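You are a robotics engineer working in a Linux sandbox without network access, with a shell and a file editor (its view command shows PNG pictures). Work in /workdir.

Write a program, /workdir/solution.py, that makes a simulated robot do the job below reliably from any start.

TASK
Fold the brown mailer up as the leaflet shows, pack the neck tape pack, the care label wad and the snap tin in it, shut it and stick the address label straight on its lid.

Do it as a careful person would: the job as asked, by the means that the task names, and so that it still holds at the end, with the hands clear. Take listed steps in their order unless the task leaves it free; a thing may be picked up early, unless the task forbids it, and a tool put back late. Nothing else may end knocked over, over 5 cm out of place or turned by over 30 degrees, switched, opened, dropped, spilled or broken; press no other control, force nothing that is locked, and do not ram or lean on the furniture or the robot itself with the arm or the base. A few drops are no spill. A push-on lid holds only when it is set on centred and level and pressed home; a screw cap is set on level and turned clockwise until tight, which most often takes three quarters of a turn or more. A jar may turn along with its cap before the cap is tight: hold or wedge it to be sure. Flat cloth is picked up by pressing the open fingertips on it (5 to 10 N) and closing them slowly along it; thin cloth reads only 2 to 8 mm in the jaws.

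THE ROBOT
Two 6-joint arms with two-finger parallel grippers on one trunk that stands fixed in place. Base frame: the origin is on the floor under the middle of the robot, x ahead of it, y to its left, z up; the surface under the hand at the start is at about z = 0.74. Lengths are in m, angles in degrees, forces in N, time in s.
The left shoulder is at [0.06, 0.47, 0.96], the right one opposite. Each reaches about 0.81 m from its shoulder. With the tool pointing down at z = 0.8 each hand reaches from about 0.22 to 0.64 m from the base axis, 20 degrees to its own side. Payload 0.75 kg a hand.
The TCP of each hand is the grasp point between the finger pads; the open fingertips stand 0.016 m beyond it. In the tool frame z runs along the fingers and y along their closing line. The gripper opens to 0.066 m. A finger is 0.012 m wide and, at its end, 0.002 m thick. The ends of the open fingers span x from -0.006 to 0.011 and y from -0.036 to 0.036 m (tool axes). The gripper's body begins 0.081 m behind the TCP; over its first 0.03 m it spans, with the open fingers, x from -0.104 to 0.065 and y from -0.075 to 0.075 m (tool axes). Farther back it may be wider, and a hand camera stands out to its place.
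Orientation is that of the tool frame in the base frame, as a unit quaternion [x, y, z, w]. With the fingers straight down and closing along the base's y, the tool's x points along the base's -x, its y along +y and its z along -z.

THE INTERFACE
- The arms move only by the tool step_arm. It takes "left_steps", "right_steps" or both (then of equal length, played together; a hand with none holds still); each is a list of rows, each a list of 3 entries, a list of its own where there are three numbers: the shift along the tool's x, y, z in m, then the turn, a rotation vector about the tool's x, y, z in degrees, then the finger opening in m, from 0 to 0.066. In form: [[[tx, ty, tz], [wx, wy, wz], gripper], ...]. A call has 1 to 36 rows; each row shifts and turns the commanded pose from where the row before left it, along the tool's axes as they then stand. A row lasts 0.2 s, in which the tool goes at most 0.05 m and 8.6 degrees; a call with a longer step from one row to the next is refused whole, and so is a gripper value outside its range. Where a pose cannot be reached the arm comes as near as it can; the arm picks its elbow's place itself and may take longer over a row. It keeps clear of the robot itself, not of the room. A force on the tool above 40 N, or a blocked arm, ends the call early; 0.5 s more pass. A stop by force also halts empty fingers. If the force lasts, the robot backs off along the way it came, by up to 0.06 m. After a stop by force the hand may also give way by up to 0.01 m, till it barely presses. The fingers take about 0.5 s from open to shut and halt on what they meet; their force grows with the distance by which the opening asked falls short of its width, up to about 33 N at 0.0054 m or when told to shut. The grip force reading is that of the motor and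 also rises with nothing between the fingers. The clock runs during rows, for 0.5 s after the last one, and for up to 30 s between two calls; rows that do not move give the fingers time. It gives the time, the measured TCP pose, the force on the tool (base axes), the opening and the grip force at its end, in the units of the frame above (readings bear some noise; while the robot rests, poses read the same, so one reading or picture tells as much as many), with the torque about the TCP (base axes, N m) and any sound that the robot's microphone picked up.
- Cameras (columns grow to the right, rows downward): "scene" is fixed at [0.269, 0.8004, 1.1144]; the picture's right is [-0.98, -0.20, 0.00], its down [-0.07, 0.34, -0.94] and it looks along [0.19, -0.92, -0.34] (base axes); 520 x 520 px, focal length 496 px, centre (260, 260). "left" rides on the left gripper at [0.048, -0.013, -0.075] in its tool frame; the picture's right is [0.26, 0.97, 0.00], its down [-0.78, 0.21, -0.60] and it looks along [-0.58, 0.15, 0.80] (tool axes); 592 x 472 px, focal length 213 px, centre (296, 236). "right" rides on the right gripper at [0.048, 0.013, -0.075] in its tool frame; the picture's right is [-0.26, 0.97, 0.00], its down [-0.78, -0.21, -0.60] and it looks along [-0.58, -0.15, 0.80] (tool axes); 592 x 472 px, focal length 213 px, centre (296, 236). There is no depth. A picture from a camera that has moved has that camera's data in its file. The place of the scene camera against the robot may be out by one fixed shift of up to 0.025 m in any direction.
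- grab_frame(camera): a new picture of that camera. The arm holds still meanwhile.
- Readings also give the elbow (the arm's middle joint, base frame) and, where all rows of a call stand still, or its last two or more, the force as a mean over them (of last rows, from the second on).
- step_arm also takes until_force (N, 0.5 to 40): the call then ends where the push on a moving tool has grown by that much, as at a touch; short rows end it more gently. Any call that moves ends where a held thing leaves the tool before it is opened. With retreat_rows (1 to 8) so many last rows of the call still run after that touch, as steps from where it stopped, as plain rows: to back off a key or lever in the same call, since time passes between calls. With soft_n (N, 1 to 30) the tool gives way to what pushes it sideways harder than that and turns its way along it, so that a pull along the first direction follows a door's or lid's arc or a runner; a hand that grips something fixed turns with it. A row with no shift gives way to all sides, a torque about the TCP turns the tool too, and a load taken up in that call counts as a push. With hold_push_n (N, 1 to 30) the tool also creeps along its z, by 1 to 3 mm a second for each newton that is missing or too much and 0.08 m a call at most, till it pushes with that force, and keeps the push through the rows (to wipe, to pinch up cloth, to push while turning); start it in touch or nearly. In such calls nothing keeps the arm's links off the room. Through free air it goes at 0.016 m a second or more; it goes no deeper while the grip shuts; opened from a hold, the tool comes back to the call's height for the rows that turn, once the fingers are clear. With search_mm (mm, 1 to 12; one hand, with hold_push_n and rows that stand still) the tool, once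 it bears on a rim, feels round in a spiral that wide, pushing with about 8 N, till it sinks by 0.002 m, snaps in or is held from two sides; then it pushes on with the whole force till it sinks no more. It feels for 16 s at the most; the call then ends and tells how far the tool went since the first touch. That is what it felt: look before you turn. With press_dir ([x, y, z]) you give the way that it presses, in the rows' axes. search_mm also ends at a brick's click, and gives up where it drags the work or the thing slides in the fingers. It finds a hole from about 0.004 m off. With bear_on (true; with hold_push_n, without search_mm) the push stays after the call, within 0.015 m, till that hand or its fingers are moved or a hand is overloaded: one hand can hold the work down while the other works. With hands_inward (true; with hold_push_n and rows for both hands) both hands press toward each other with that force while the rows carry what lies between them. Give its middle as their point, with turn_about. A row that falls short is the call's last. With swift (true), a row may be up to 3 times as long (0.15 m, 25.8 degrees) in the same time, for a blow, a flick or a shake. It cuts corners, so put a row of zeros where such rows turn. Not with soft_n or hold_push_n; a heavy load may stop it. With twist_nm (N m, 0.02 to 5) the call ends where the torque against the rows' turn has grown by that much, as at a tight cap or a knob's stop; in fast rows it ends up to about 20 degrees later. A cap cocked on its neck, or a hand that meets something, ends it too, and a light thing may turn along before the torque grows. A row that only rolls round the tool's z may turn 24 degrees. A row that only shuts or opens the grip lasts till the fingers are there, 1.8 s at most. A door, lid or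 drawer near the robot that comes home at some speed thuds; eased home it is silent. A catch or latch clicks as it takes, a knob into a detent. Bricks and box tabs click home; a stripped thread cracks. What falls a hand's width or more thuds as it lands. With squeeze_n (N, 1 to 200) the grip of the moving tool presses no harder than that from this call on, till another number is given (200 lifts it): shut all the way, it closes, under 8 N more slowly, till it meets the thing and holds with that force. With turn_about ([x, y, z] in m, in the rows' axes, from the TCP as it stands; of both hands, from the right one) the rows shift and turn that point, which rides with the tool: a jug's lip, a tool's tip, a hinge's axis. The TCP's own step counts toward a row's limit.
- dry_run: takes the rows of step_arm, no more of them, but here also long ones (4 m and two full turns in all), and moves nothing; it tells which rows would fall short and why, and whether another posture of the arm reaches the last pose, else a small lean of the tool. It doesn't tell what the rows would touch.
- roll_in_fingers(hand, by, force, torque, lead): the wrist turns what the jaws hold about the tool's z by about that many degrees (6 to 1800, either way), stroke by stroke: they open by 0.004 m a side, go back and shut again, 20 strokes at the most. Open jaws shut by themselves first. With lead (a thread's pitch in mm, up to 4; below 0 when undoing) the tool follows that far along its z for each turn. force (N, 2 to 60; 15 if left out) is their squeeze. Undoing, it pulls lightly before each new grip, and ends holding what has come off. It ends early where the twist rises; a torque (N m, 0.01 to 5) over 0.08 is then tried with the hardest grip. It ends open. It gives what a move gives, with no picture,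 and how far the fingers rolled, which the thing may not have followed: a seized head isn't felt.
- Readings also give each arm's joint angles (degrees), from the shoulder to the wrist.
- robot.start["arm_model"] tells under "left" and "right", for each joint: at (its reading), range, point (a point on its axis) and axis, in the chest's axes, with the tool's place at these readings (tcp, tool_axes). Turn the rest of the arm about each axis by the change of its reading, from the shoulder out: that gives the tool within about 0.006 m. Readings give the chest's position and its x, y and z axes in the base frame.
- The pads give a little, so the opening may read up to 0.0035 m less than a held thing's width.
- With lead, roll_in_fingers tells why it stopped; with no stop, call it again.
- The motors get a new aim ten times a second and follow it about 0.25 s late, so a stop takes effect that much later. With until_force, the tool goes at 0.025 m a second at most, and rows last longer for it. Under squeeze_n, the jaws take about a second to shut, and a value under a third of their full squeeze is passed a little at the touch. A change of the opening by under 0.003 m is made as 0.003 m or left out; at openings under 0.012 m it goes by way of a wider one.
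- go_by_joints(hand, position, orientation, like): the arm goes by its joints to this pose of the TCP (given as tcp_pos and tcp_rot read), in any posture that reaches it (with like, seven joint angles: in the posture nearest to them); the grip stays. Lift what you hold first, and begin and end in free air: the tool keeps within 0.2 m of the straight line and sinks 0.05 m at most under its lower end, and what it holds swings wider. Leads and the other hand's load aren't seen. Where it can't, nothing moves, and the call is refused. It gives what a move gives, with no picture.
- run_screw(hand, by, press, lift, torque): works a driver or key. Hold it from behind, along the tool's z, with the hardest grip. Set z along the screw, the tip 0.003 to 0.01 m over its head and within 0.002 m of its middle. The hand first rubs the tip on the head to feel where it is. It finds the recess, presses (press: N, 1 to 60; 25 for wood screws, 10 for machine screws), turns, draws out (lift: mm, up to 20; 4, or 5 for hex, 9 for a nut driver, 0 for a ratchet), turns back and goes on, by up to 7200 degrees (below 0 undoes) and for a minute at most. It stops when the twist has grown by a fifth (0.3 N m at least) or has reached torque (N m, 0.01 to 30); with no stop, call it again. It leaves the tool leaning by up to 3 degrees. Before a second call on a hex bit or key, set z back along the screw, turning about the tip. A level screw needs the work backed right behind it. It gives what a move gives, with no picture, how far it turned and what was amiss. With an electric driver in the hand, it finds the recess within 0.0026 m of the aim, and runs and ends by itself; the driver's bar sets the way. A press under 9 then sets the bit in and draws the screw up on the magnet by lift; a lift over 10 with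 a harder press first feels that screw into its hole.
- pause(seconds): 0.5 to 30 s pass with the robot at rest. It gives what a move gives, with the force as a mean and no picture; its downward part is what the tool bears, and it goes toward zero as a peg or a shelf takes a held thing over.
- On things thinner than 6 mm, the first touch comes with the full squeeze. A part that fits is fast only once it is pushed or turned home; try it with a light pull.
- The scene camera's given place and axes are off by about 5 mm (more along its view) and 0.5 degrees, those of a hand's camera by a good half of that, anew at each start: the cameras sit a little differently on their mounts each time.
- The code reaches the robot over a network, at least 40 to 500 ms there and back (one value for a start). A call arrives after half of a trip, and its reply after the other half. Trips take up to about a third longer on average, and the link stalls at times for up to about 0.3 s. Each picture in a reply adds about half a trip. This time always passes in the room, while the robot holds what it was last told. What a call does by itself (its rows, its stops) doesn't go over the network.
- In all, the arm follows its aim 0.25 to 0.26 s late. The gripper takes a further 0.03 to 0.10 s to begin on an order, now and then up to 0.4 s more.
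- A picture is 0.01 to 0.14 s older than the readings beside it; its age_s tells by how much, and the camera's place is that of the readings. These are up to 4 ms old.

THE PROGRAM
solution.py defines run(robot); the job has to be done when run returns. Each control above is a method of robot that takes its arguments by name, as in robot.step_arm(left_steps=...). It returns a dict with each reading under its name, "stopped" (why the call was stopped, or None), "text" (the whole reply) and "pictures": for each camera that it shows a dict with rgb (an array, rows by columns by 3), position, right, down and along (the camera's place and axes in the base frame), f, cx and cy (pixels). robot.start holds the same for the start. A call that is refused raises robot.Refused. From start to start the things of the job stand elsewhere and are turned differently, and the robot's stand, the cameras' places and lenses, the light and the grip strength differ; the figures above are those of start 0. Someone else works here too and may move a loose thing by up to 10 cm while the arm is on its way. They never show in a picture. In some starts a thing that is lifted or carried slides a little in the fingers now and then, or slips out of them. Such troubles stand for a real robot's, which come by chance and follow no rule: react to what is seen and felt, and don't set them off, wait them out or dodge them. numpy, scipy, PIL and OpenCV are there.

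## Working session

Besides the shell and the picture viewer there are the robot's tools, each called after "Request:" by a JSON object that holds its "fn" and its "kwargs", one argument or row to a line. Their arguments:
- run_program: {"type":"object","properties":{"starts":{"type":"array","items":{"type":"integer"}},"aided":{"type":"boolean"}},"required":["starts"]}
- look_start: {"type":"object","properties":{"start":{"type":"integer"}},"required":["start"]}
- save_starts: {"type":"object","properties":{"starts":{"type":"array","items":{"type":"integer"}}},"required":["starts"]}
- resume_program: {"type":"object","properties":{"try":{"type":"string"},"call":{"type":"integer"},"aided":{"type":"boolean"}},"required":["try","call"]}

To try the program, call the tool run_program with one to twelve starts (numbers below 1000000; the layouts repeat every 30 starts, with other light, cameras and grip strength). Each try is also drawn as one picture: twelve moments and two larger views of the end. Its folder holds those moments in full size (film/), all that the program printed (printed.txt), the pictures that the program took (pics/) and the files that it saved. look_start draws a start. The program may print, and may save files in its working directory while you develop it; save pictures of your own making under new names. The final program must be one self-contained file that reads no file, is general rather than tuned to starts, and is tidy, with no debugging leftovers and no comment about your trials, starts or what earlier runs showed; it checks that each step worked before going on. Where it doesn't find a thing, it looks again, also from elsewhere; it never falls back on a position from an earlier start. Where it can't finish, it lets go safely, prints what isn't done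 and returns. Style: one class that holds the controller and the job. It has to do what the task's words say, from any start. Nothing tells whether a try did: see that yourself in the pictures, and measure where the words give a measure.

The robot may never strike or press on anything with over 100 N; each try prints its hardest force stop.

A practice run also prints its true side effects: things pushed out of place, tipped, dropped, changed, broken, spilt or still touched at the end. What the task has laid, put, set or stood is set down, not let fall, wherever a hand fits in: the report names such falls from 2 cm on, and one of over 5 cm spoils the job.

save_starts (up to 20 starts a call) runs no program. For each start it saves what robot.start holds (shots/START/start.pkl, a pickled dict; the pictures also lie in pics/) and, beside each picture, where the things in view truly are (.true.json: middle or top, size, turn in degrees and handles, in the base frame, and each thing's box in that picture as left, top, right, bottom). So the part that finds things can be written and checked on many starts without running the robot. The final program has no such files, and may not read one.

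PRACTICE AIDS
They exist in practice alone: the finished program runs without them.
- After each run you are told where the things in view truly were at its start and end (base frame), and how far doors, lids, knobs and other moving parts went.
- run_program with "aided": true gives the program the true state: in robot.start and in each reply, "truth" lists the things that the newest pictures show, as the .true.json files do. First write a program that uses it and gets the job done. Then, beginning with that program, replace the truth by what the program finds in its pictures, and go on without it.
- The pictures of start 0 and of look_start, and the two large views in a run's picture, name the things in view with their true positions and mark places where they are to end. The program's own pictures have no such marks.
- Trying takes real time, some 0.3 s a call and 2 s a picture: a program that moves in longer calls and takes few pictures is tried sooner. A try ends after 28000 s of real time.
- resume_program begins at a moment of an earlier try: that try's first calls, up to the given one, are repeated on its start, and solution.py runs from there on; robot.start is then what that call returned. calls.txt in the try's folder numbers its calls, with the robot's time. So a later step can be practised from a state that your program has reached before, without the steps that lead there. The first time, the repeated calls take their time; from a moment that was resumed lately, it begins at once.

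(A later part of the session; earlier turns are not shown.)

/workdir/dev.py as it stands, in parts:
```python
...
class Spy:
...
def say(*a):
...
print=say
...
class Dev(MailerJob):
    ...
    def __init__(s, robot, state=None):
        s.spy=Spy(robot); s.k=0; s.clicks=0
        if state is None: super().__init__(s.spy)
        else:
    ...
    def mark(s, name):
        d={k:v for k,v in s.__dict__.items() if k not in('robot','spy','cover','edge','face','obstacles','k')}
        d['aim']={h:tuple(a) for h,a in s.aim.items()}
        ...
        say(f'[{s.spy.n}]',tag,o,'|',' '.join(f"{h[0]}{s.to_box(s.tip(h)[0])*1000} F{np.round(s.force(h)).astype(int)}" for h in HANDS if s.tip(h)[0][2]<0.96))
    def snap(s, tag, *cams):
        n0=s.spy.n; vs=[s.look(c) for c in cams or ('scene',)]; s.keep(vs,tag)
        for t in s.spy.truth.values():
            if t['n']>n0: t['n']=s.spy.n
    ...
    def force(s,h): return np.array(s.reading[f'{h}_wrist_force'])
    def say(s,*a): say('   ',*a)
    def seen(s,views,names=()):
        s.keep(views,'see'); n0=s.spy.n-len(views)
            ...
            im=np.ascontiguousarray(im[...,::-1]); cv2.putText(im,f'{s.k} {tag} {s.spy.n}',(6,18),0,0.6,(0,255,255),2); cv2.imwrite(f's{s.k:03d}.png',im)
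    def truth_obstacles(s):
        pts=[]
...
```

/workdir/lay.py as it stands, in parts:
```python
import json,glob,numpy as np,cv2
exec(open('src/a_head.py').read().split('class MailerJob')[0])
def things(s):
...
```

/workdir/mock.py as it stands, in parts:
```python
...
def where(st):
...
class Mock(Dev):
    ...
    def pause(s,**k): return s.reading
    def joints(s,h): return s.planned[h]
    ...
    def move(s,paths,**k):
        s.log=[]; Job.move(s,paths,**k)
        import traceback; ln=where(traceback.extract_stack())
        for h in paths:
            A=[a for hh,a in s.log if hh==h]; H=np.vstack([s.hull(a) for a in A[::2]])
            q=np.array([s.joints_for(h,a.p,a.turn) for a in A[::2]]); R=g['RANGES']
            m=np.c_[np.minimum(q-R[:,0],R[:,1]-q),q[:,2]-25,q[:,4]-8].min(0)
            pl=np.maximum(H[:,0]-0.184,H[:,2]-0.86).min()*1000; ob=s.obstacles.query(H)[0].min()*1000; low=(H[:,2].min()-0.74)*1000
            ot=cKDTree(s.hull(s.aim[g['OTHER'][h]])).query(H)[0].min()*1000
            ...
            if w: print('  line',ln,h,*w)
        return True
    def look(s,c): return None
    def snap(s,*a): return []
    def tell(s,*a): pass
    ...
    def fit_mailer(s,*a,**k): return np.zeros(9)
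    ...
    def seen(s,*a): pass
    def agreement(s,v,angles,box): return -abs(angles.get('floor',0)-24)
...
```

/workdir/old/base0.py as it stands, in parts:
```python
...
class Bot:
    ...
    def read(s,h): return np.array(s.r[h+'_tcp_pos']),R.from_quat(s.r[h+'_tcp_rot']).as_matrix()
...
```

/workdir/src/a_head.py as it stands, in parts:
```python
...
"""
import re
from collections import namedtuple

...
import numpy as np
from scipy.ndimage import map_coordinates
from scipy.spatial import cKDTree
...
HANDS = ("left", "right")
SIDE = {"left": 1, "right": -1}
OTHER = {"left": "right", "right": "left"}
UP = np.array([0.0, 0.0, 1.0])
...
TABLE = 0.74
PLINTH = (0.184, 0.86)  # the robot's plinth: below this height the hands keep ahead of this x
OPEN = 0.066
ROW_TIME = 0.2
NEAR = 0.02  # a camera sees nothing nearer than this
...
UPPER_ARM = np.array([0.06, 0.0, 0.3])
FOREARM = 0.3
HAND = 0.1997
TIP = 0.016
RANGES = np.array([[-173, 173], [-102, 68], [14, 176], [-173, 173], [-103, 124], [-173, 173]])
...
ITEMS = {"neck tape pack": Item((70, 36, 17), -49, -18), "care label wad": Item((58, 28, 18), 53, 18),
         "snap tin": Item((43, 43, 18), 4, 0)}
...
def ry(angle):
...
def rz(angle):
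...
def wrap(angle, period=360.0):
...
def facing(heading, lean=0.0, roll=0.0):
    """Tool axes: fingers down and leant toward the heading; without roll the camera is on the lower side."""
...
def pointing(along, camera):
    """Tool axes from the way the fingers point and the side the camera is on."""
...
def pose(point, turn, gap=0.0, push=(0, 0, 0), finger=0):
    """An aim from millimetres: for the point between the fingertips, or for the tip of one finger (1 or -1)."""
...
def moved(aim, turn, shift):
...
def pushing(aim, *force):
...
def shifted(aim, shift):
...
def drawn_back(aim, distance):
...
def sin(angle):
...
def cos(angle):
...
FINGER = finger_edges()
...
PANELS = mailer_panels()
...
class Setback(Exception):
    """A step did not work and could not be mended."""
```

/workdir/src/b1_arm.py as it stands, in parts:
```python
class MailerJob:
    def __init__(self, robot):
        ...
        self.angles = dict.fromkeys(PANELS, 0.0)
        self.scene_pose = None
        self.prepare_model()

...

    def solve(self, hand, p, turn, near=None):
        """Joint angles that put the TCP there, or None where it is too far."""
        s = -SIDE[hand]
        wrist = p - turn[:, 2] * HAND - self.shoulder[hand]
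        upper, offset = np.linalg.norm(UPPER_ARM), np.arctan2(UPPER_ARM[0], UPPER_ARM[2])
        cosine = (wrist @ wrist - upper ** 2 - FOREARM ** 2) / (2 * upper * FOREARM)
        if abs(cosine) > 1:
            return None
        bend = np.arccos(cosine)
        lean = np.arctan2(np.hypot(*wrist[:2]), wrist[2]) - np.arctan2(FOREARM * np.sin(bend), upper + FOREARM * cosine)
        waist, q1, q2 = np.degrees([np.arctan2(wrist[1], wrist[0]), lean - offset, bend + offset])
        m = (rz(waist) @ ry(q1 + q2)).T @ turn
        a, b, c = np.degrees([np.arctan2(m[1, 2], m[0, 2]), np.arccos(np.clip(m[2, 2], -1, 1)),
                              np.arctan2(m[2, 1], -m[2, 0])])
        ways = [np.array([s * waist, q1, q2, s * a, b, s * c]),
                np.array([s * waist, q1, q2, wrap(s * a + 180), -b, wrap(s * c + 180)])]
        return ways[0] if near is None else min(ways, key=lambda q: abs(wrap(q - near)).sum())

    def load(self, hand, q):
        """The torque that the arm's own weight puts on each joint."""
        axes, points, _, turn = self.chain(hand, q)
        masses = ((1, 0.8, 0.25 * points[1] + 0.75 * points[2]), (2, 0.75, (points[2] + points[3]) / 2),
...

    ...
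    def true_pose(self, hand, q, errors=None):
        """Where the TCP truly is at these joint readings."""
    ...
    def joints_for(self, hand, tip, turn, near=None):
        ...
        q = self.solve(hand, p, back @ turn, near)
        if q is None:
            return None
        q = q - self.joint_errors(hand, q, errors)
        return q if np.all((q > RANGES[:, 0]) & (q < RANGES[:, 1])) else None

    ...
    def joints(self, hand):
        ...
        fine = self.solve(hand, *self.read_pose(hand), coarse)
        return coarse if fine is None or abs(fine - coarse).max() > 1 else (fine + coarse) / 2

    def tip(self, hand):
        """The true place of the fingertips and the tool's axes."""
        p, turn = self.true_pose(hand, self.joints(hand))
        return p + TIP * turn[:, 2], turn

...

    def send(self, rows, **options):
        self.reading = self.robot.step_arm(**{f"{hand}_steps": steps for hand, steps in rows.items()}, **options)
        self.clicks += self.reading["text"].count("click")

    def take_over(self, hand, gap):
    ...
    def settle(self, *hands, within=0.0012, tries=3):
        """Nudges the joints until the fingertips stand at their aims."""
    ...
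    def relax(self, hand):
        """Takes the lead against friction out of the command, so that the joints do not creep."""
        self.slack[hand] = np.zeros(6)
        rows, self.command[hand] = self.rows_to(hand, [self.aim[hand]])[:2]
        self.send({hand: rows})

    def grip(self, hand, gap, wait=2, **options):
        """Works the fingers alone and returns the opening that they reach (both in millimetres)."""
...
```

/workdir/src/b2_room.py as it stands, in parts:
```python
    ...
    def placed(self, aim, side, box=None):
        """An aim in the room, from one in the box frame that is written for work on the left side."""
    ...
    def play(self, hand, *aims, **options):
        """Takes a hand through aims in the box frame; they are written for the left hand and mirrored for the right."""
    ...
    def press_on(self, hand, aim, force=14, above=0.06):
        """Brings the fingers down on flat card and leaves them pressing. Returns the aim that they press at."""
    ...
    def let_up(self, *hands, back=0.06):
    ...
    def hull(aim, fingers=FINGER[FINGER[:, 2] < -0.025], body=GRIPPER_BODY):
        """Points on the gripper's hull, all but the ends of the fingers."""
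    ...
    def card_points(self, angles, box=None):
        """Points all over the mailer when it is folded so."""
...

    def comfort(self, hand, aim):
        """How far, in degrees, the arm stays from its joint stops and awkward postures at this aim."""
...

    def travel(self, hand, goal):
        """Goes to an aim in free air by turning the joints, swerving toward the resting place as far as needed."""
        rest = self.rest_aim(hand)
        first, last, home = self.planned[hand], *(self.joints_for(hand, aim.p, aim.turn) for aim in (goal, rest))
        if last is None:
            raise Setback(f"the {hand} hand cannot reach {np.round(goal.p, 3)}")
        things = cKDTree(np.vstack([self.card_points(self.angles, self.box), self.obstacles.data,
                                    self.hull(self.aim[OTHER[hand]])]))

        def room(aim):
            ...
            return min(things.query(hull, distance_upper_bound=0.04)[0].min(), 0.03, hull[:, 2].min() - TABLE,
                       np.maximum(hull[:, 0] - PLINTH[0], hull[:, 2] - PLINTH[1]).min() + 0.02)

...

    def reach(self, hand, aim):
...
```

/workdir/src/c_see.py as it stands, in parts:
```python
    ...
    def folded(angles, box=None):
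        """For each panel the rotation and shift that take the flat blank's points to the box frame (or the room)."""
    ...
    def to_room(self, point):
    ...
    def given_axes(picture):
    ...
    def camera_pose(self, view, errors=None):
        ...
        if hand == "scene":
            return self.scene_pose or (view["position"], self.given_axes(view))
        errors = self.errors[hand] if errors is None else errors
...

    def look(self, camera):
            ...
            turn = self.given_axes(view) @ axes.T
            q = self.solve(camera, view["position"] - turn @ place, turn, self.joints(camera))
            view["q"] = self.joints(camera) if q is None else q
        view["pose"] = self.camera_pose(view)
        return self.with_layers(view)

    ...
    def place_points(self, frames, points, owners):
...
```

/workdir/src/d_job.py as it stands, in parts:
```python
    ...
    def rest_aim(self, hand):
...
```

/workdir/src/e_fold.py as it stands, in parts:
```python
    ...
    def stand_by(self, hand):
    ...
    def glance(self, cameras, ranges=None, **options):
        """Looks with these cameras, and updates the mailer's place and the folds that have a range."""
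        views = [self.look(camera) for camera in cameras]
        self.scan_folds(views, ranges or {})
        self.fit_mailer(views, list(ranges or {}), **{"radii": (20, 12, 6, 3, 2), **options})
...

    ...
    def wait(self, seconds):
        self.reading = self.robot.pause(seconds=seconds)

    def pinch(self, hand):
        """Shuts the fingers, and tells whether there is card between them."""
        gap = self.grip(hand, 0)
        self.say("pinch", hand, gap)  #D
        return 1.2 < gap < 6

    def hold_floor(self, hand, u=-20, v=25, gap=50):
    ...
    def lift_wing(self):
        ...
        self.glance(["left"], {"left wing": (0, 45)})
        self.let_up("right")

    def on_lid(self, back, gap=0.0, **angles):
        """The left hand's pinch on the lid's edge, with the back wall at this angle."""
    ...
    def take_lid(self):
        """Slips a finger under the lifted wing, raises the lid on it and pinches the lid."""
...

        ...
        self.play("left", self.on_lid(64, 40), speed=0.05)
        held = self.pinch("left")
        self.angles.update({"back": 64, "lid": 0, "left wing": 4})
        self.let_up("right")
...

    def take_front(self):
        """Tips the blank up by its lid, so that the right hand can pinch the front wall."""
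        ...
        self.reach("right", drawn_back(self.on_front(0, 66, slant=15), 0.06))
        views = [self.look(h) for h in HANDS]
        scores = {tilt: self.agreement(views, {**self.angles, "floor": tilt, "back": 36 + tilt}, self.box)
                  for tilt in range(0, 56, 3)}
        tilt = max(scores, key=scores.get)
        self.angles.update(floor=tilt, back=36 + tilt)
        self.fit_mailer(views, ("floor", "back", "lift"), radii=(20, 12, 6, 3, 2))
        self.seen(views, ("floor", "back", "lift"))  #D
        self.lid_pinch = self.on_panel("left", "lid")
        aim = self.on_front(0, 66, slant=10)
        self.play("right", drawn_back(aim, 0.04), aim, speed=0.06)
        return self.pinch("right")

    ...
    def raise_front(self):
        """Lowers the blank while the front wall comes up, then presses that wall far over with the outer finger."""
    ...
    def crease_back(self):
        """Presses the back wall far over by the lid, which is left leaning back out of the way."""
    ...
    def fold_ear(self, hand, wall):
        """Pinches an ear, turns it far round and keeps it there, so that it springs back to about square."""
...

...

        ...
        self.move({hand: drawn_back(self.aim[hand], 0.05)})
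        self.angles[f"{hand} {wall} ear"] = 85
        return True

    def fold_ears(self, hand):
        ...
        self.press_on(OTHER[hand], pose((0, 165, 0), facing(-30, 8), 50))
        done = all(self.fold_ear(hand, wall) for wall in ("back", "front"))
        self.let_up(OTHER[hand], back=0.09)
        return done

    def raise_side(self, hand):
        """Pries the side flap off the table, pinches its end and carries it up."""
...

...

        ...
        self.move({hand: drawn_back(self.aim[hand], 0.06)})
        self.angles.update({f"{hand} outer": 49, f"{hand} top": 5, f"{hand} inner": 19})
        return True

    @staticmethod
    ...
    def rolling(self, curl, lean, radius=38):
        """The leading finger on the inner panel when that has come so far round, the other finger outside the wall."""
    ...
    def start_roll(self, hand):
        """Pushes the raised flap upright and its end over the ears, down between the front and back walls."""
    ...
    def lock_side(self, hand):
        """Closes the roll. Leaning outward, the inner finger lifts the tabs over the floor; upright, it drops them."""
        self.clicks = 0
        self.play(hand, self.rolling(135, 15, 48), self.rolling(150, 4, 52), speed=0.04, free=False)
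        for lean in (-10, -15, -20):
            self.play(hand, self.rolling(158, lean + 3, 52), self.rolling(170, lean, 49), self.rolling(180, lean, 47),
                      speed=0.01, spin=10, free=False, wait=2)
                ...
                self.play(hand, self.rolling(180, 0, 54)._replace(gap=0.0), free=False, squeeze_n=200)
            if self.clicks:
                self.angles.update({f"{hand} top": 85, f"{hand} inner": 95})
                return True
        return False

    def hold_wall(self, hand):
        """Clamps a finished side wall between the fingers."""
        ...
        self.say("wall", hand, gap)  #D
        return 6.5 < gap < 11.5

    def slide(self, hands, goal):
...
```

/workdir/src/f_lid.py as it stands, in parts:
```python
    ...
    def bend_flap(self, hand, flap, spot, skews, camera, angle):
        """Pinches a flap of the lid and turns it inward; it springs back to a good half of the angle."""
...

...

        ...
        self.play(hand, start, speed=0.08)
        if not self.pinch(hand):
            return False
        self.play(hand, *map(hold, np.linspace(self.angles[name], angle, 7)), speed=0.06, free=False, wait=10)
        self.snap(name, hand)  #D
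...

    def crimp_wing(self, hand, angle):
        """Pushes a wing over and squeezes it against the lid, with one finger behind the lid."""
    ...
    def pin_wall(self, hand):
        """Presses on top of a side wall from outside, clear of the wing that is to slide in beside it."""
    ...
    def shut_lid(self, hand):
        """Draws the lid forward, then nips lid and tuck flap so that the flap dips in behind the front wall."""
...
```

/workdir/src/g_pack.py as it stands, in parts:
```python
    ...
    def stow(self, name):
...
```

View /workdir/dbg/a.png

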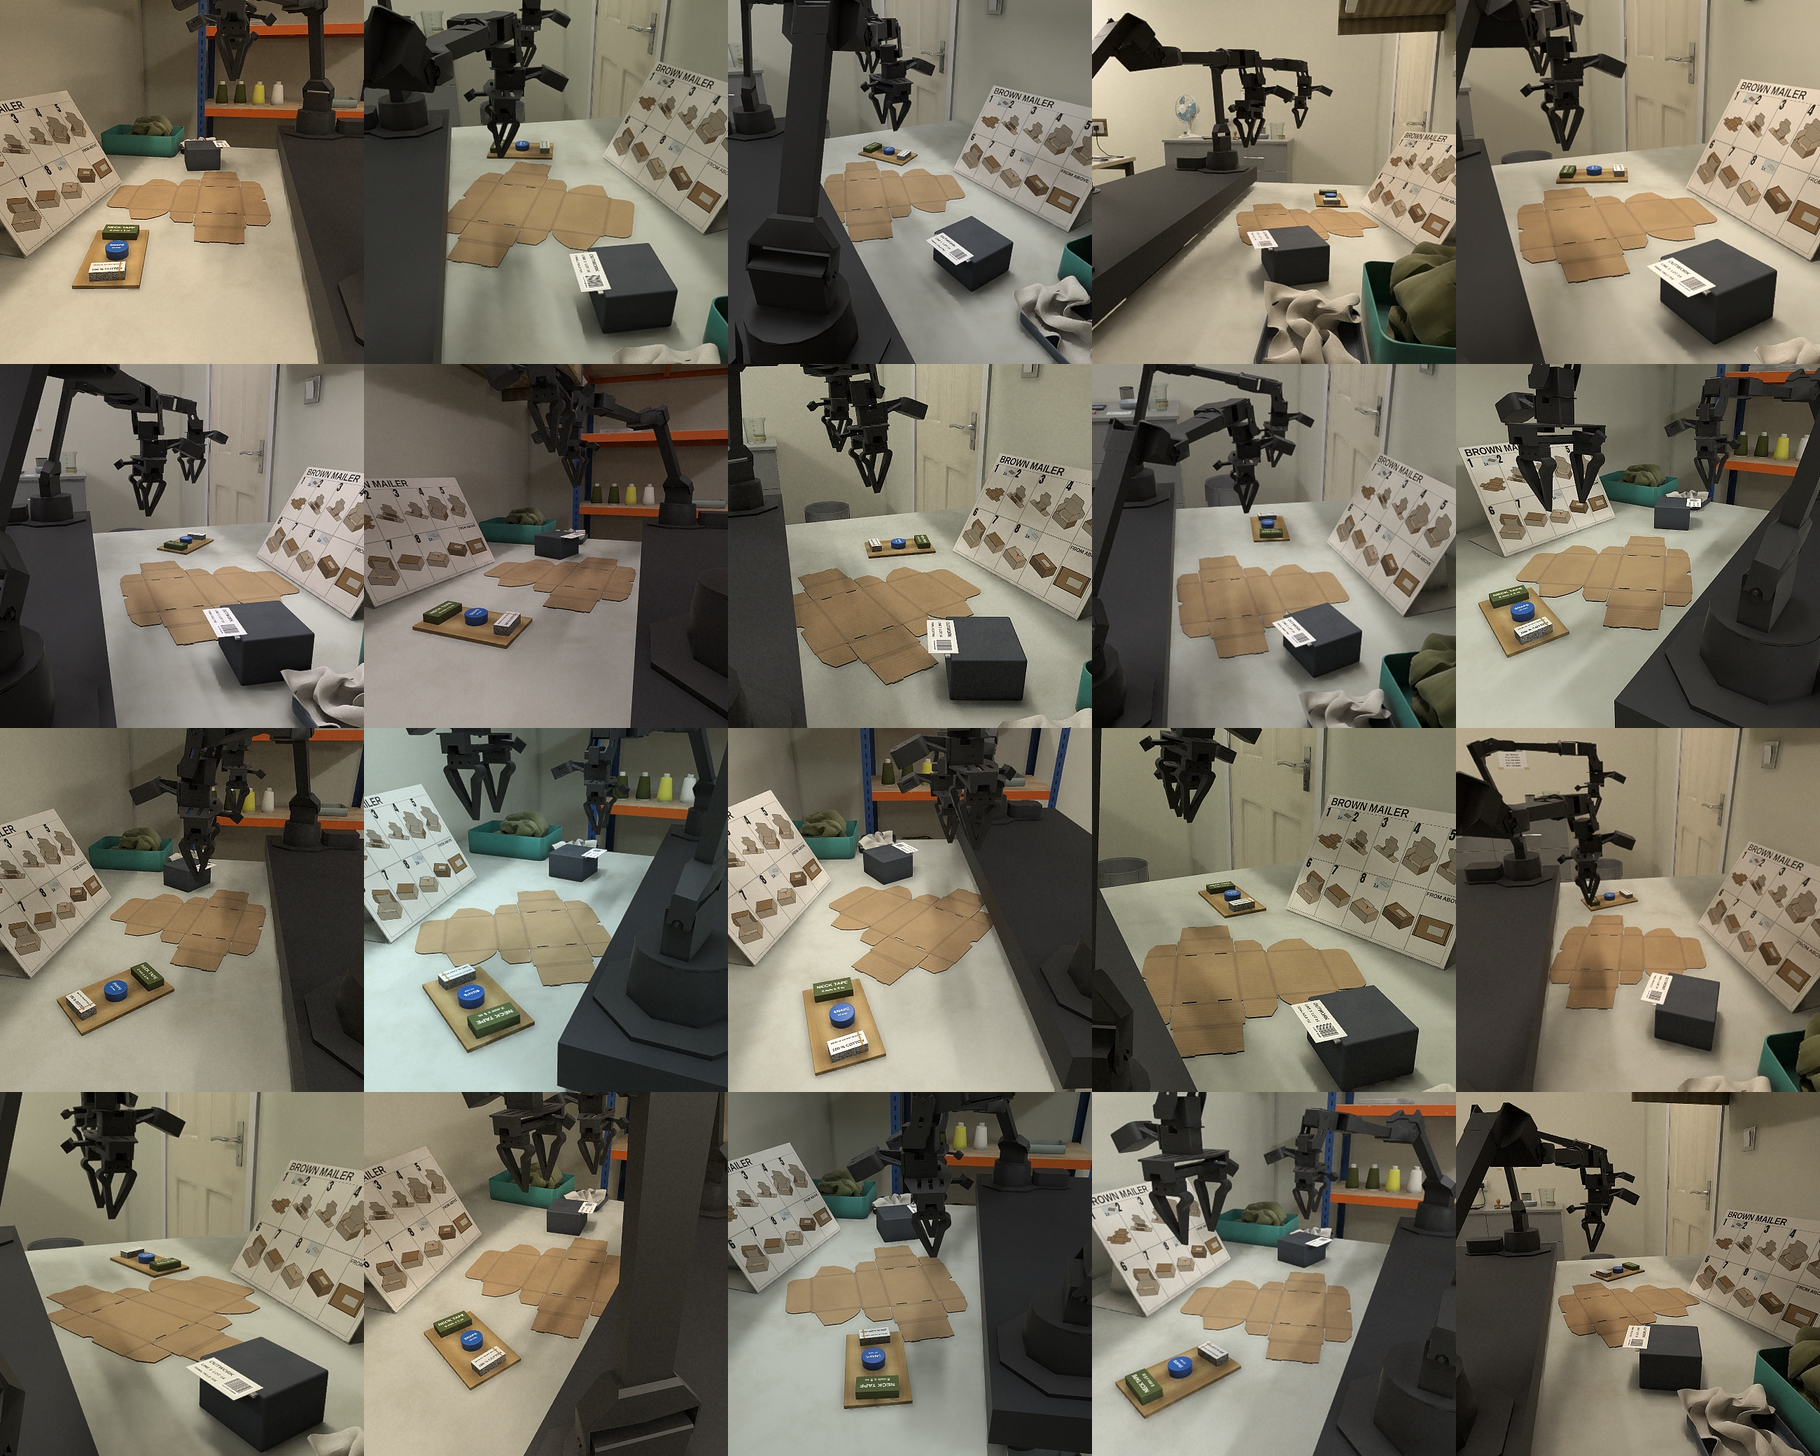

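```bash
cd /workdir && cp -r src old/src_$(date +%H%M) && python3 - <<'P'
import re
def sub(path,a,b,count=1):
    s=open(path).read(); assert a in s,(path,a); open(path,'w').write(s.replace(a,b,count))
A='src/a_head.py'; B='src/b1_arm.py'; R='src/b2_room.py'
sub(A,'import re\n','import copy\nimport re\n')
sub(A,'from scipy.ndimage import map_coordinates','from scipy.ndimage import distance_transform_edt, map_coordinates')
sub(A,'''        self.scene_pose = None
''','''        self.clicks = 0
        self.rehearsal = None
        self.map_room([])
''')
sub(A,'OPEN = 0.066\n','''LEAFLET = (0.62, 0.21)  # the leaflet's stand begins at this x and reaches this far to each side
MAP_CORNER, MAP_CELL, MAP_CELLS = np.array([0.1, -0.7, TABLE]), 0.005, (140, 290, 44)
OPEN = 0.066
''')
s=open(B).read()
i=s.index('    def solve('); k=s.index('    def load(')
s=s[:i]+'''    def solve(self, hand, p, turn, near=None):
        """Joint angles that put the TCP there (the arm is stretched where it is too far); takes arrays of poses too."""
        s = -SIDE[hand]
        x, y, z = np.moveaxis(p - turn[..., 2] * HAND - self.shoulder[hand], -1, 0)
        upper, offset = np.linalg.norm(UPPER_ARM), np.arctan2(UPPER_ARM[0], UPPER_ARM[2])
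        bend = np.arccos(np.clip((x * x + y * y + z * z - upper ** 2 - FOREARM ** 2) / (2 * upper * FOREARM), -1, 1))
        lean = np.arctan2(np.hypot(x, y), z) - np.arctan2(FOREARM * np.sin(bend), upper + FOREARM * np.cos(bend))
        waist = np.arctan2(y, x)
        m = np.swapaxes(Rotation.from_euler("ZY", np.stack([waist, lean + bend], -1)).as_matrix(), -1, -2) @ turn
        q = np.degrees(np.stack([s * waist, lean - offset, bend + offset, s * np.arctan2(m[..., 1, 2], m[..., 0, 2]),
                                 np.arccos(np.clip(m[..., 2, 2], -1, 1)), s * np.arctan2(m[..., 2, 1], -m[..., 2, 0])], -1))
        if near is None:
            return q
        return min(q, wrap(q * (1, 1, 1, 1, -1, 1) + (0, 0, 0, 180, 0, 180)), key=lambda way: abs(wrap(way - near)).sum())

    def ease(self, hand, tips, turns):
        """How far, in degrees, the arm stays from its joint stops and awkward postures at each pose."""
        q = self.solve(hand, tips - TIP * turns[..., 2], turns)
        return np.minimum(q - (RANGES[:, 0] + (0, 0, 8, 0, 111, 0)), RANGES[:, 1] - q).min(-1)

'''+s[k:]
open(B,'w').write(s)
sub(B,'''        if q is None:
            return None
        q = q - self.joint_errors''','''        q = q - self.joint_errors''')
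sub(B,'return coarse if fine is None or abs','return coarse if abs')
sub(B,'''        p, turn = self.true_pose(hand, self.joints(hand))
        return''','''        if self.rehearsal is not None:
            return self.aim[hand][:2]
        p, turn = self.true_pose(hand, self.joints(hand))
        return''')
sub(B,'''    def send(self, rows, **options):
''','''    def send(self, rows, **options):
        if self.rehearsal is not None:
            return
''')
sub(B,'''        for h in paths:
            steps[h] += [last[h]] * wait
''','''        if self.rehearsal is not None:
            self.rehearsal += [(h, aim) for h in paths for aim in steps[h][::-3]]
            self.aim.update(last)
            return True
        for h in paths:
            steps[h] += [last[h]] * wait
''')
sub(B,'''        self.slack[hand] = np.zeros(6)
        rows, self.command''','''        if self.rehearsal is not None:
            return
        self.slack[hand] = np.zeros(6)
        rows, self.command''')
C='src/c_see.py'
sub(C,'''            q = self.solve(camera, view["position"] - turn @ place, turn, self.joints(camera))
            view["q"] = self.joints(camera) if q is None else q
''','''            view["q"] = self.solve(camera, view["position"] - turn @ place, turn, self.joints(camera))
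''')
sub(C,'return self.scene_pose or (view["position"], self.given_axes(view))','return view["position"], self.given_axes(view)')
s=open(R).read()
i=s.index('    def comfort('); k=s.index('    def travel(')
s=s[:i]+'''    def map_room(self, blocks):
        """Maps the distance to the plinth, the leaflet and these blocks (place, yaw, size in mm) standing on the table."""
        x, y, z = (start + MAP_CELL * np.arange(count) for start, count in zip(MAP_CORNER, MAP_CELLS))
        floor = np.stack(np.meshgrid(x, y, [0.0], indexing="ij"), -1)[:, :, 0]
        tops = np.where(floor[..., 0] < PLINTH[0] - 0.012, PLINTH[1] - 0.012, 0.0)
        tops[(floor[..., 0] > LEAFLET[0]) & (abs(floor[..., 1]) < LEAFLET[1])] = TABLE + 0.01
        tops += (tops == TABLE + 0.01) * np.maximum(floor[..., 0] - LEAFLET[0] - 0.03, 0) * 1.8
        for place, yaw, size in blocks:
            inside = np.all(abs((floor - place) @ rz(yaw))[..., :2] < np.array(size[:2]) / 2000 + MAP_CELL / 2, -1)
            tops[inside] = np.maximum(tops[inside], place[2] + size[2] / 1000 + MAP_CELL / 2)
        self.distances = distance_transform_edt(z > tops[..., None]) * MAP_CELL

    def clearance(self, points):
        """The distance of each point from the things in the room."""
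        return map_coordinates(self.distances, np.moveaxis((points - MAP_CORNER) / MAP_CELL, -1, 0), order=1, mode="nearest")

    def comfort(self, hand, *aims):
        """The least margin at these aims, with degrees of the joints and millimetres of room counted alike."""
        return min(min(self.ease(hand, aim.p, aim.turn), 1000 * self.clearance(self.hull(aim)).min() - 5) for aim in aims)

    def rehearse(self, stage):
        """Goes through a stage in thought, with the mailer at the origin. Returns each hand's aims."""
        double = copy.copy(self)
        double.box, double.angles, double.rehearsal = np.zeros(3), dict(self.angles), []
        double.aim = {h: double.placed(self.placed(moved(shifted(aim, -self.to_room((0, 0, 0))), rz(-self.box[2]), 0), 1, np.zeros(3)), 1)
                      for h, aim in self.aim.items()}
        double.aim = {h: shifted(aim, -UP * TABLE) for h, aim in double.aim.items()}
        stage(double)
        return {h: [aim for hand, aim in double.rehearsal if hand == h] for h in HANDS}

    def best_place(self, stage):
        """The place for the mailer that leaves a stage the most room and reach, and can be slid to from here."""
        def to_places(points, places):
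            return np.einsum("pij,nj->pni", turns_of(places), points) + places[:, None] * (1, 1, 0)

        def turns_of(places):
            return Rotation.from_euler("z", places[:, 2:], degrees=True).as_matrix()

        def room(points, places):
            cells = np.round(points[:, :2] / 0.008) @ (1, 1000)
            order = np.argsort(points[:, 2])
            lowest = points[order[np.unique(cells[order], return_index=True)[1]]]
            return 1000 * self.clearance(to_places(lowest, places)).min(1)

        grid = np.meshgrid(np.arange(0.3, 0.391, 0.01), np.arange(-0.16, 0.261, 0.015), np.arange(-40, 41, 8))
        places = np.vstack([self.box, np.stack(grid, -1).reshape(-1, 3)])
        card = self.place_points(self.folded(self.angles, np.zeros(3)), self.edge[0], self.edge[2])
        margins = {"card": room(card, places) + 2}
        margins["way"] = np.min([room(card[::3], places + t * (self.box - places)) for t in (0.2, 0.4, 0.6, 0.8)], 0) + 8
        for hand, aims in self.rehearse(stage).items():
            if aims:
                margins[hand + " room"] = room(np.vstack([self.hull(aim, FINGER) for aim in aims]), places) - 5
                turns = turns_of(places)[:, None] @ np.array([aim.turn for aim in aims])
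                tips = to_places(np.array([aim.p for aim in aims]), places)
                margins[hand + " ease"] = self.ease(hand, tips.reshape(-1, 3), turns.reshape(-1, 3, 3)).reshape(len(places), -1).min(1)
        cost = sum(np.exp(-np.array(list(margins.values())) / 6)) + 0.1 * abs(places - self.box) @ (1, 1, 0.002) + 0.001 * abs(places[:, 2])
        cost[0] -= 0.1
        self.margins = {k: round(float(v[cost.argmin()])) for k, v in margins.items()}  #D
        return places[cost.argmin()]

'''+s[k:]
s=s.replace('''        rest = self.rest_aim(hand)
''','''        if self.rehearsal is not None:
            self.aim[hand] = goal
            return self.move({hand: goal})
        rest = self.rest_aim(hand)
''').replace('''np.vstack([self.card_points(self.angles, self.box), self.obstacles.data,
                                    self.hull(self.aim[OTHER[hand]])]))''','''np.vstack([self.card_points(self.angles, self.box), self.hull(self.aim[OTHER[hand]])]))''').replace('''                       np.maximum(hull[:, 0] - PLINTH[0], hull[:, 2] - PLINTH[1]).min() + 0.02)''','''                       self.clearance(hull).min())''')
i=s.index('        double.aim = {h: double.placed'); k=s.index('        stage(double)')
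s=s[:i]+'''        back = rz(-self.box[2])
        double.aim = {h: moved(aim, back, -back @ (*self.box[:2], 0)) for h, aim in self.aim.items()}
'''+s[k:]
open(R,'w').write(s)
E='src/e_fold.py'
sub(E,'''        views = [self.look(camera) for camera in cameras]
        self.scan''','''        if self.rehearsal is not None:
            return
        views = [self.look(camera) for camera in cameras]
        self.scan''')
sub(E,'''        self.reading = self.robot.pause(seconds=seconds)
''','''        if self.rehearsal is None:
            self.reading = self.robot.pause(seconds=seconds)

    def check(self, ok, trouble):
        if not ok and self.rehearsal is None:
            raise Setback(trouble)
''')
sub(E,'''        """Shuts the fingers, and tells whether there is card between them."""
        gap = self.grip(hand, 0)
        self.say("pinch", hand, gap)  #D
        return 1.2 < gap < 6
''','''        """Shuts the fingers and makes sure that there is card between them."""
        gap = self.grip(hand, 0)
        self.say("pinch", hand, gap)  #D
        self.check(1.2 < gap < 6, f"the {hand} hand missed the card")
''')
sub(E,'''        held = self.pinch("left")
''','''        self.pinch("left")
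''')
sub(E,'''        self.let_up("right")
        return held
''','''        self.let_up("right")
''')
sub(E,'''        views = [self.look(h) for h in HANDS]
        scores = {tilt: self.agreement(views, {**self.angles, "floor": tilt, "back": 36 + tilt}, self.box)
                  for tilt in range(0, 56, 3)}
        tilt = max(scores, key=scores.get)
        self.angles.update(floor=tilt, back=36 + tilt)
        self.fit_mailer(views, ("floor", "back", "lift"), radii=(20, 12, 6, 3, 2))
        self.seen(views, ("floor", "back", "lift"))  #D
''','''        if self.rehearsal is None:
            views = [self.look(h) for h in HANDS]
            tilts = [{"floor": tilt, "back": 36 + tilt} for tilt in range(0, 56, 3)]
            self.angles.update(max(tilts, key=lambda tilt: self.agreement(views, {**self.angles, **tilt}, self.box)))
            self.fit_mailer(views, ("floor", "back", "lift"), radii=(20, 12, 6, 3, 2))
            self.seen(views, ("floor", "back", "lift"))  #D
''')
sub(E,'        return self.pinch("right")','        self.pinch("right")')
s=open(E).read()
s=s.replace('''        if not self.pinch(hand):
            return False
''','''        self.pinch(hand)
''').replace('''        self.angles[f"{hand} {wall} ear"] = 85
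        return True
''','''        self.angles[f"{hand} {wall} ear"] = 85
''').replace('''        done = all(self.fold_ear(hand, wall) for wall in ("back", "front"))
        self.let_up(OTHER[hand], back=0.09)
        return done
''','''        for wall in ("back", "front"):
            self.fold_ear(hand, wall)
        self.let_up(OTHER[hand], back=0.09)
''').replace('''f"{hand} inner": 19})
        return True
''','''f"{hand} inner": 19})
''').replace('''            if self.clicks:
                self.angles.update({f"{hand} top": 85, f"{hand} inner": 95})
                return True
        return False
''','''            if self.clicks:
                break
        self.check(self.clicks, f"the tabs of the {hand} wall did not click home")
        self.angles.update({f"{hand} top": 85, f"{hand} inner": 95})
''').replace('''        return 6.5 < gap < 11.5
''','''        self.check(6.5 < gap < 11.5, f"the {hand} hand missed the side wall")
''')
open(E,'w').write(s)
F='src/f_lid.py'
sub(F,'''        if not self.pinch(hand):
            return False
''','''        self.pinch(hand)
''')
sub(F,'''0.05)})
        return True
''','''0.05)})
''')
D='dev.py'
s=open(D).read()
i=s.index('    def truth_obstacles')
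s=s[:i]+'''    def truth_obstacles(s,T=None):
        T=T or {'address label':dict(centre=(0.355,-0.283),yaw=-94),'snap tin':dict(centre=(0.48,0.397),yaw=134)}
        l,t=T['address label'],T['snap tin']; c=np.array([*l['centre'][:2],TABLE]); y=l['yaw']+90
        s.map_room([(c,y,(44,89,76)),(c+rz(y)@(0.061,0,0),y,(118,120,75)),(np.array([*t['centre'][:2],TABLE]),t['yaw'],(110,190,8)),(np.array([*t['centre'][:2],TABLE]),t['yaw'],(72,178,26)),
                    (np.array([0.47,-0.47,TABLE]),0,(150,170,55)),(np.array([0.69,-0.445,TABLE]),0,(220,180,100))])
'''
s=s.replace("'obstacles','k')","'obstacles','distances','k')").replace("s.spy=Spy(robot); s.k=0; s.clicks=0","s.spy=Spy(robot); s.k=0; s.clicks=0; s.rehearsal=None")
s=s.replace("    def snap(s, tag, *cams):\n","    def snap(s, tag, *cams):\n        if s.rehearsal is not None: return []\n").replace("    def say(s,*a): say('   ',*a)","    def say(s,*a):\n        if s.rehearsal is None: say('   ',*a)")
open(D,'w').write(s)
s=open('mock.py').read()
s=s.replace("ob=s.obstacles.query(H)[0].min()*1000","ob=s.clearance(H).min()*1000").replace("        s.log=[]; Job.move(s,paths,**k)\n","        s.log=[]; Job.move(s,paths,**k)\n        if s.rehearsal is not None: return True\n").replace("    def look(s,c)","    def check(s,*a): pass\n    def look(s,c)")
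open('mock.py','w').write(s)
P
cat > src/h_label.py <<'P'

    # ---------------------------------------------------------------- the label

    @staticmethod
    def label_grip(along, height, gap=0.0):
        """The lower fingertip at the label's right end, in a frame under the label's middle with y along it."""
        turn = rz(90) @ ry(28) @ rz(-14) @ pointing((1, 0, 0), np.array([0, 1.0, 0]))
        return pose((-11, along, height), turn, gap, finger=-np.sign(turn[2, 1]))

    def peel_label(self, place, yaw):
        """Lifts the label's overhanging end on one finger, pinches it and peels the label off along its length."""
        def at(*stage):
            return moved(self.label_grip(*stage), rz(yaw), place)

        under = at(-30, -13, 28)
        self.travel("right", drawn_back(under, 0.06))
        self.move({"right": drawn_back(under, 0.025)}, speed=0.05)
        self.settle("right")
        self.move({"right": under}, speed=0.03)
        self.move({"right": [at(-28, -4, 16), at(-27, 2, 9), at(-26.5, 7, 7)]}, speed=0.02, free=False)
        self.grip("right", 0)
        self.move({"right": [at(-26, 12), at(-22, 24), at(-16, 39), at(-10, 70)]}, speed=0.03, free=False)

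    def lay_label(self):
        """Rolls the label onto the lid from its free end, and pins that end while the fingers come away."""
        def at(along, height, gap=0.0):
            return self.placed(self.label_grip(along, 65 + height, gap), 1)

        self.move({"right": at(-17, 70)}, speed=0.1)
        self.move({"right": at(-17, 50)}, speed=0.05)
        self.settle("right")
        self.move({"right": [at(-17, 38), at(-21, 29), at(-25, 18), at(-27, 8)]}, speed=0.02, free=False)
        pin = pose((0, 26, 65), facing(-90, 30), 20)
        self.reach("left", drawn_back(pin, 0.04))
        self.play("left", shifted(pin, UP * 0.005), speed=0.05)
        self.play("left", pushing(pin, 0, 0, -8), speed=0.02, free=False, wait=1)
        self.move({"right": at(-27, 7, 10)}, speed=0.02, free=False, wait=3)
        self.move({"right": at(-60, 7, 10)}, speed=0.02, free=False)
        self.move({"right": at(-90, 50, 10)}, speed=0.08)
        self.stand_by("right")
        self.let_up("left", back=0.004)

    def press_label(self):
        """Dabs the label down all along; stroking would drag the box."""
        for along in np.linspace(38, -38, 9):
            dab = pose((0, along, 65), facing(-90, 30), 20)
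            self.play("left", shifted(dab, UP * 0.008), speed=0.05, free=False)
            self.play("left", dab, pushing(dab, 0, 0, -9), speed=0.03, free=False, wait=2)
            self.play("left", shifted(dab, UP * 0.008), speed=0.03, free=False)
P
cat > plan.py <<'P'
from off import load
import numpy as np,sys,time,truth
g,j=load('/workdir/runs/010_start5/cal.pkl'); globals().update({k:v for k,v in g.items() if not k.startswith('_') and k not in('print','say')})
L,R=HANDS
def walls(j): j.lift_wing(); j.angles['left wing']=22; j.take_lid(); j.take_front(); j.raise_front(); j.crease_back()
def c1(j): j.press_on(R,pose((5,35,0),facing(-30,15,-90),0)); j.raise_side(L); j.start_roll(L)
def c2(j): j.reach(L,j.rolling(120,25)); j.lock_side(L)
def d1(j): j.hold_wall(L); j.raise_side(R); j.start_roll(R)
def d2(j): j.reach(R,j.rolling(120,25)); j.hold_wall(L); j.lock_side(R)
def eL(j): j.hold_wall(R); j.bend_flap(L,'tuck',(271,58),(25,20),-1,115); j.bend_flap(L,'wing',(186,122),(55,25),1,105); j.crimp_wing(L,160)
def eR(j): j.hold_wall(L); j.bend_flap(R,'wing',(186,122),(55,25),1,105); j.crimp_wing(R,160)
def pk(j):
    for n in ITEMS: j.reach(L,pose((-20,150,100),facing(-10,20))); j.stow(n)
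def sh(j): j.pin_wall(R); j.shut_lid(L); j.angles.update(lid=90,tuck=90)
def lb(j): j.travel(R,j.placed(j.label_grip(-17,135),1)); j.lay_label(); j.press_label()
ST=dict(walls=walls,earL=lambda j:j.fold_ears(L),earR=lambda j:j.fold_ears(R),c=lambda j:(c1(j),c2(j)),d1=d1,d2=d2,eL=eL,eR=eR,pk=pk,sh=sh,lb=lb)
for s in map(int,sys.argv[1:]):
    T=truth.load(s); j.truth_obstacles(T); m=T['brown mailer']; j.box=np.array([*m['centre'][:2],m['yaw']+90]); j.angles=dict.fromkeys(PANELS,0.0); o=f'{s:2d} '
    for n,st in ST.items():
        t=time.time(); b=j.best_place(st); mv=b is not j.box and np.any(b!=j.box); j.box=b; k=min(j.margins,key=j.margins.get)
        o+=f"{n}"+(f"({b[0]*100:.0f},{b[1]*100:.0f},{b[2]:.0f})" if mv else '')+(f"[{k[0]}{k[-4]}{j.margins[k]}]" if j.margins[k]<8 else '')+' '
        j.rehearsal=[]; st(j); j.rehearsal=None
    print(o,flush=True)
P
time python3 plan.py 5
```

```text
Traceback (most recent call last):
  File "<stdin>", line 7, in <module>
  File "<stdin>", line 3, in sub
AssertionError: ('src/a_head.py', '        self.scene_pose = None\n')
Traceback (most recent call last):
  File "/workdir/plan.py", line 18, in <module>
    T=truth.load(s); j.truth_obstacles(T); m=T['brown mailer']; j.box=np.array([*m['centre'][:2],m['yaw']+90]); j.angles=dict.fromkeys(PANELS,0.0); o=f'{s:2d} '
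                     ~~~~~~~~~~~~~~~~~^^^
TypeError: Dev.truth_obstacles() takes 1 positional argument but 2 were given

real	0m0.879s
user	0m0.593s
sys	0m0.186s
```

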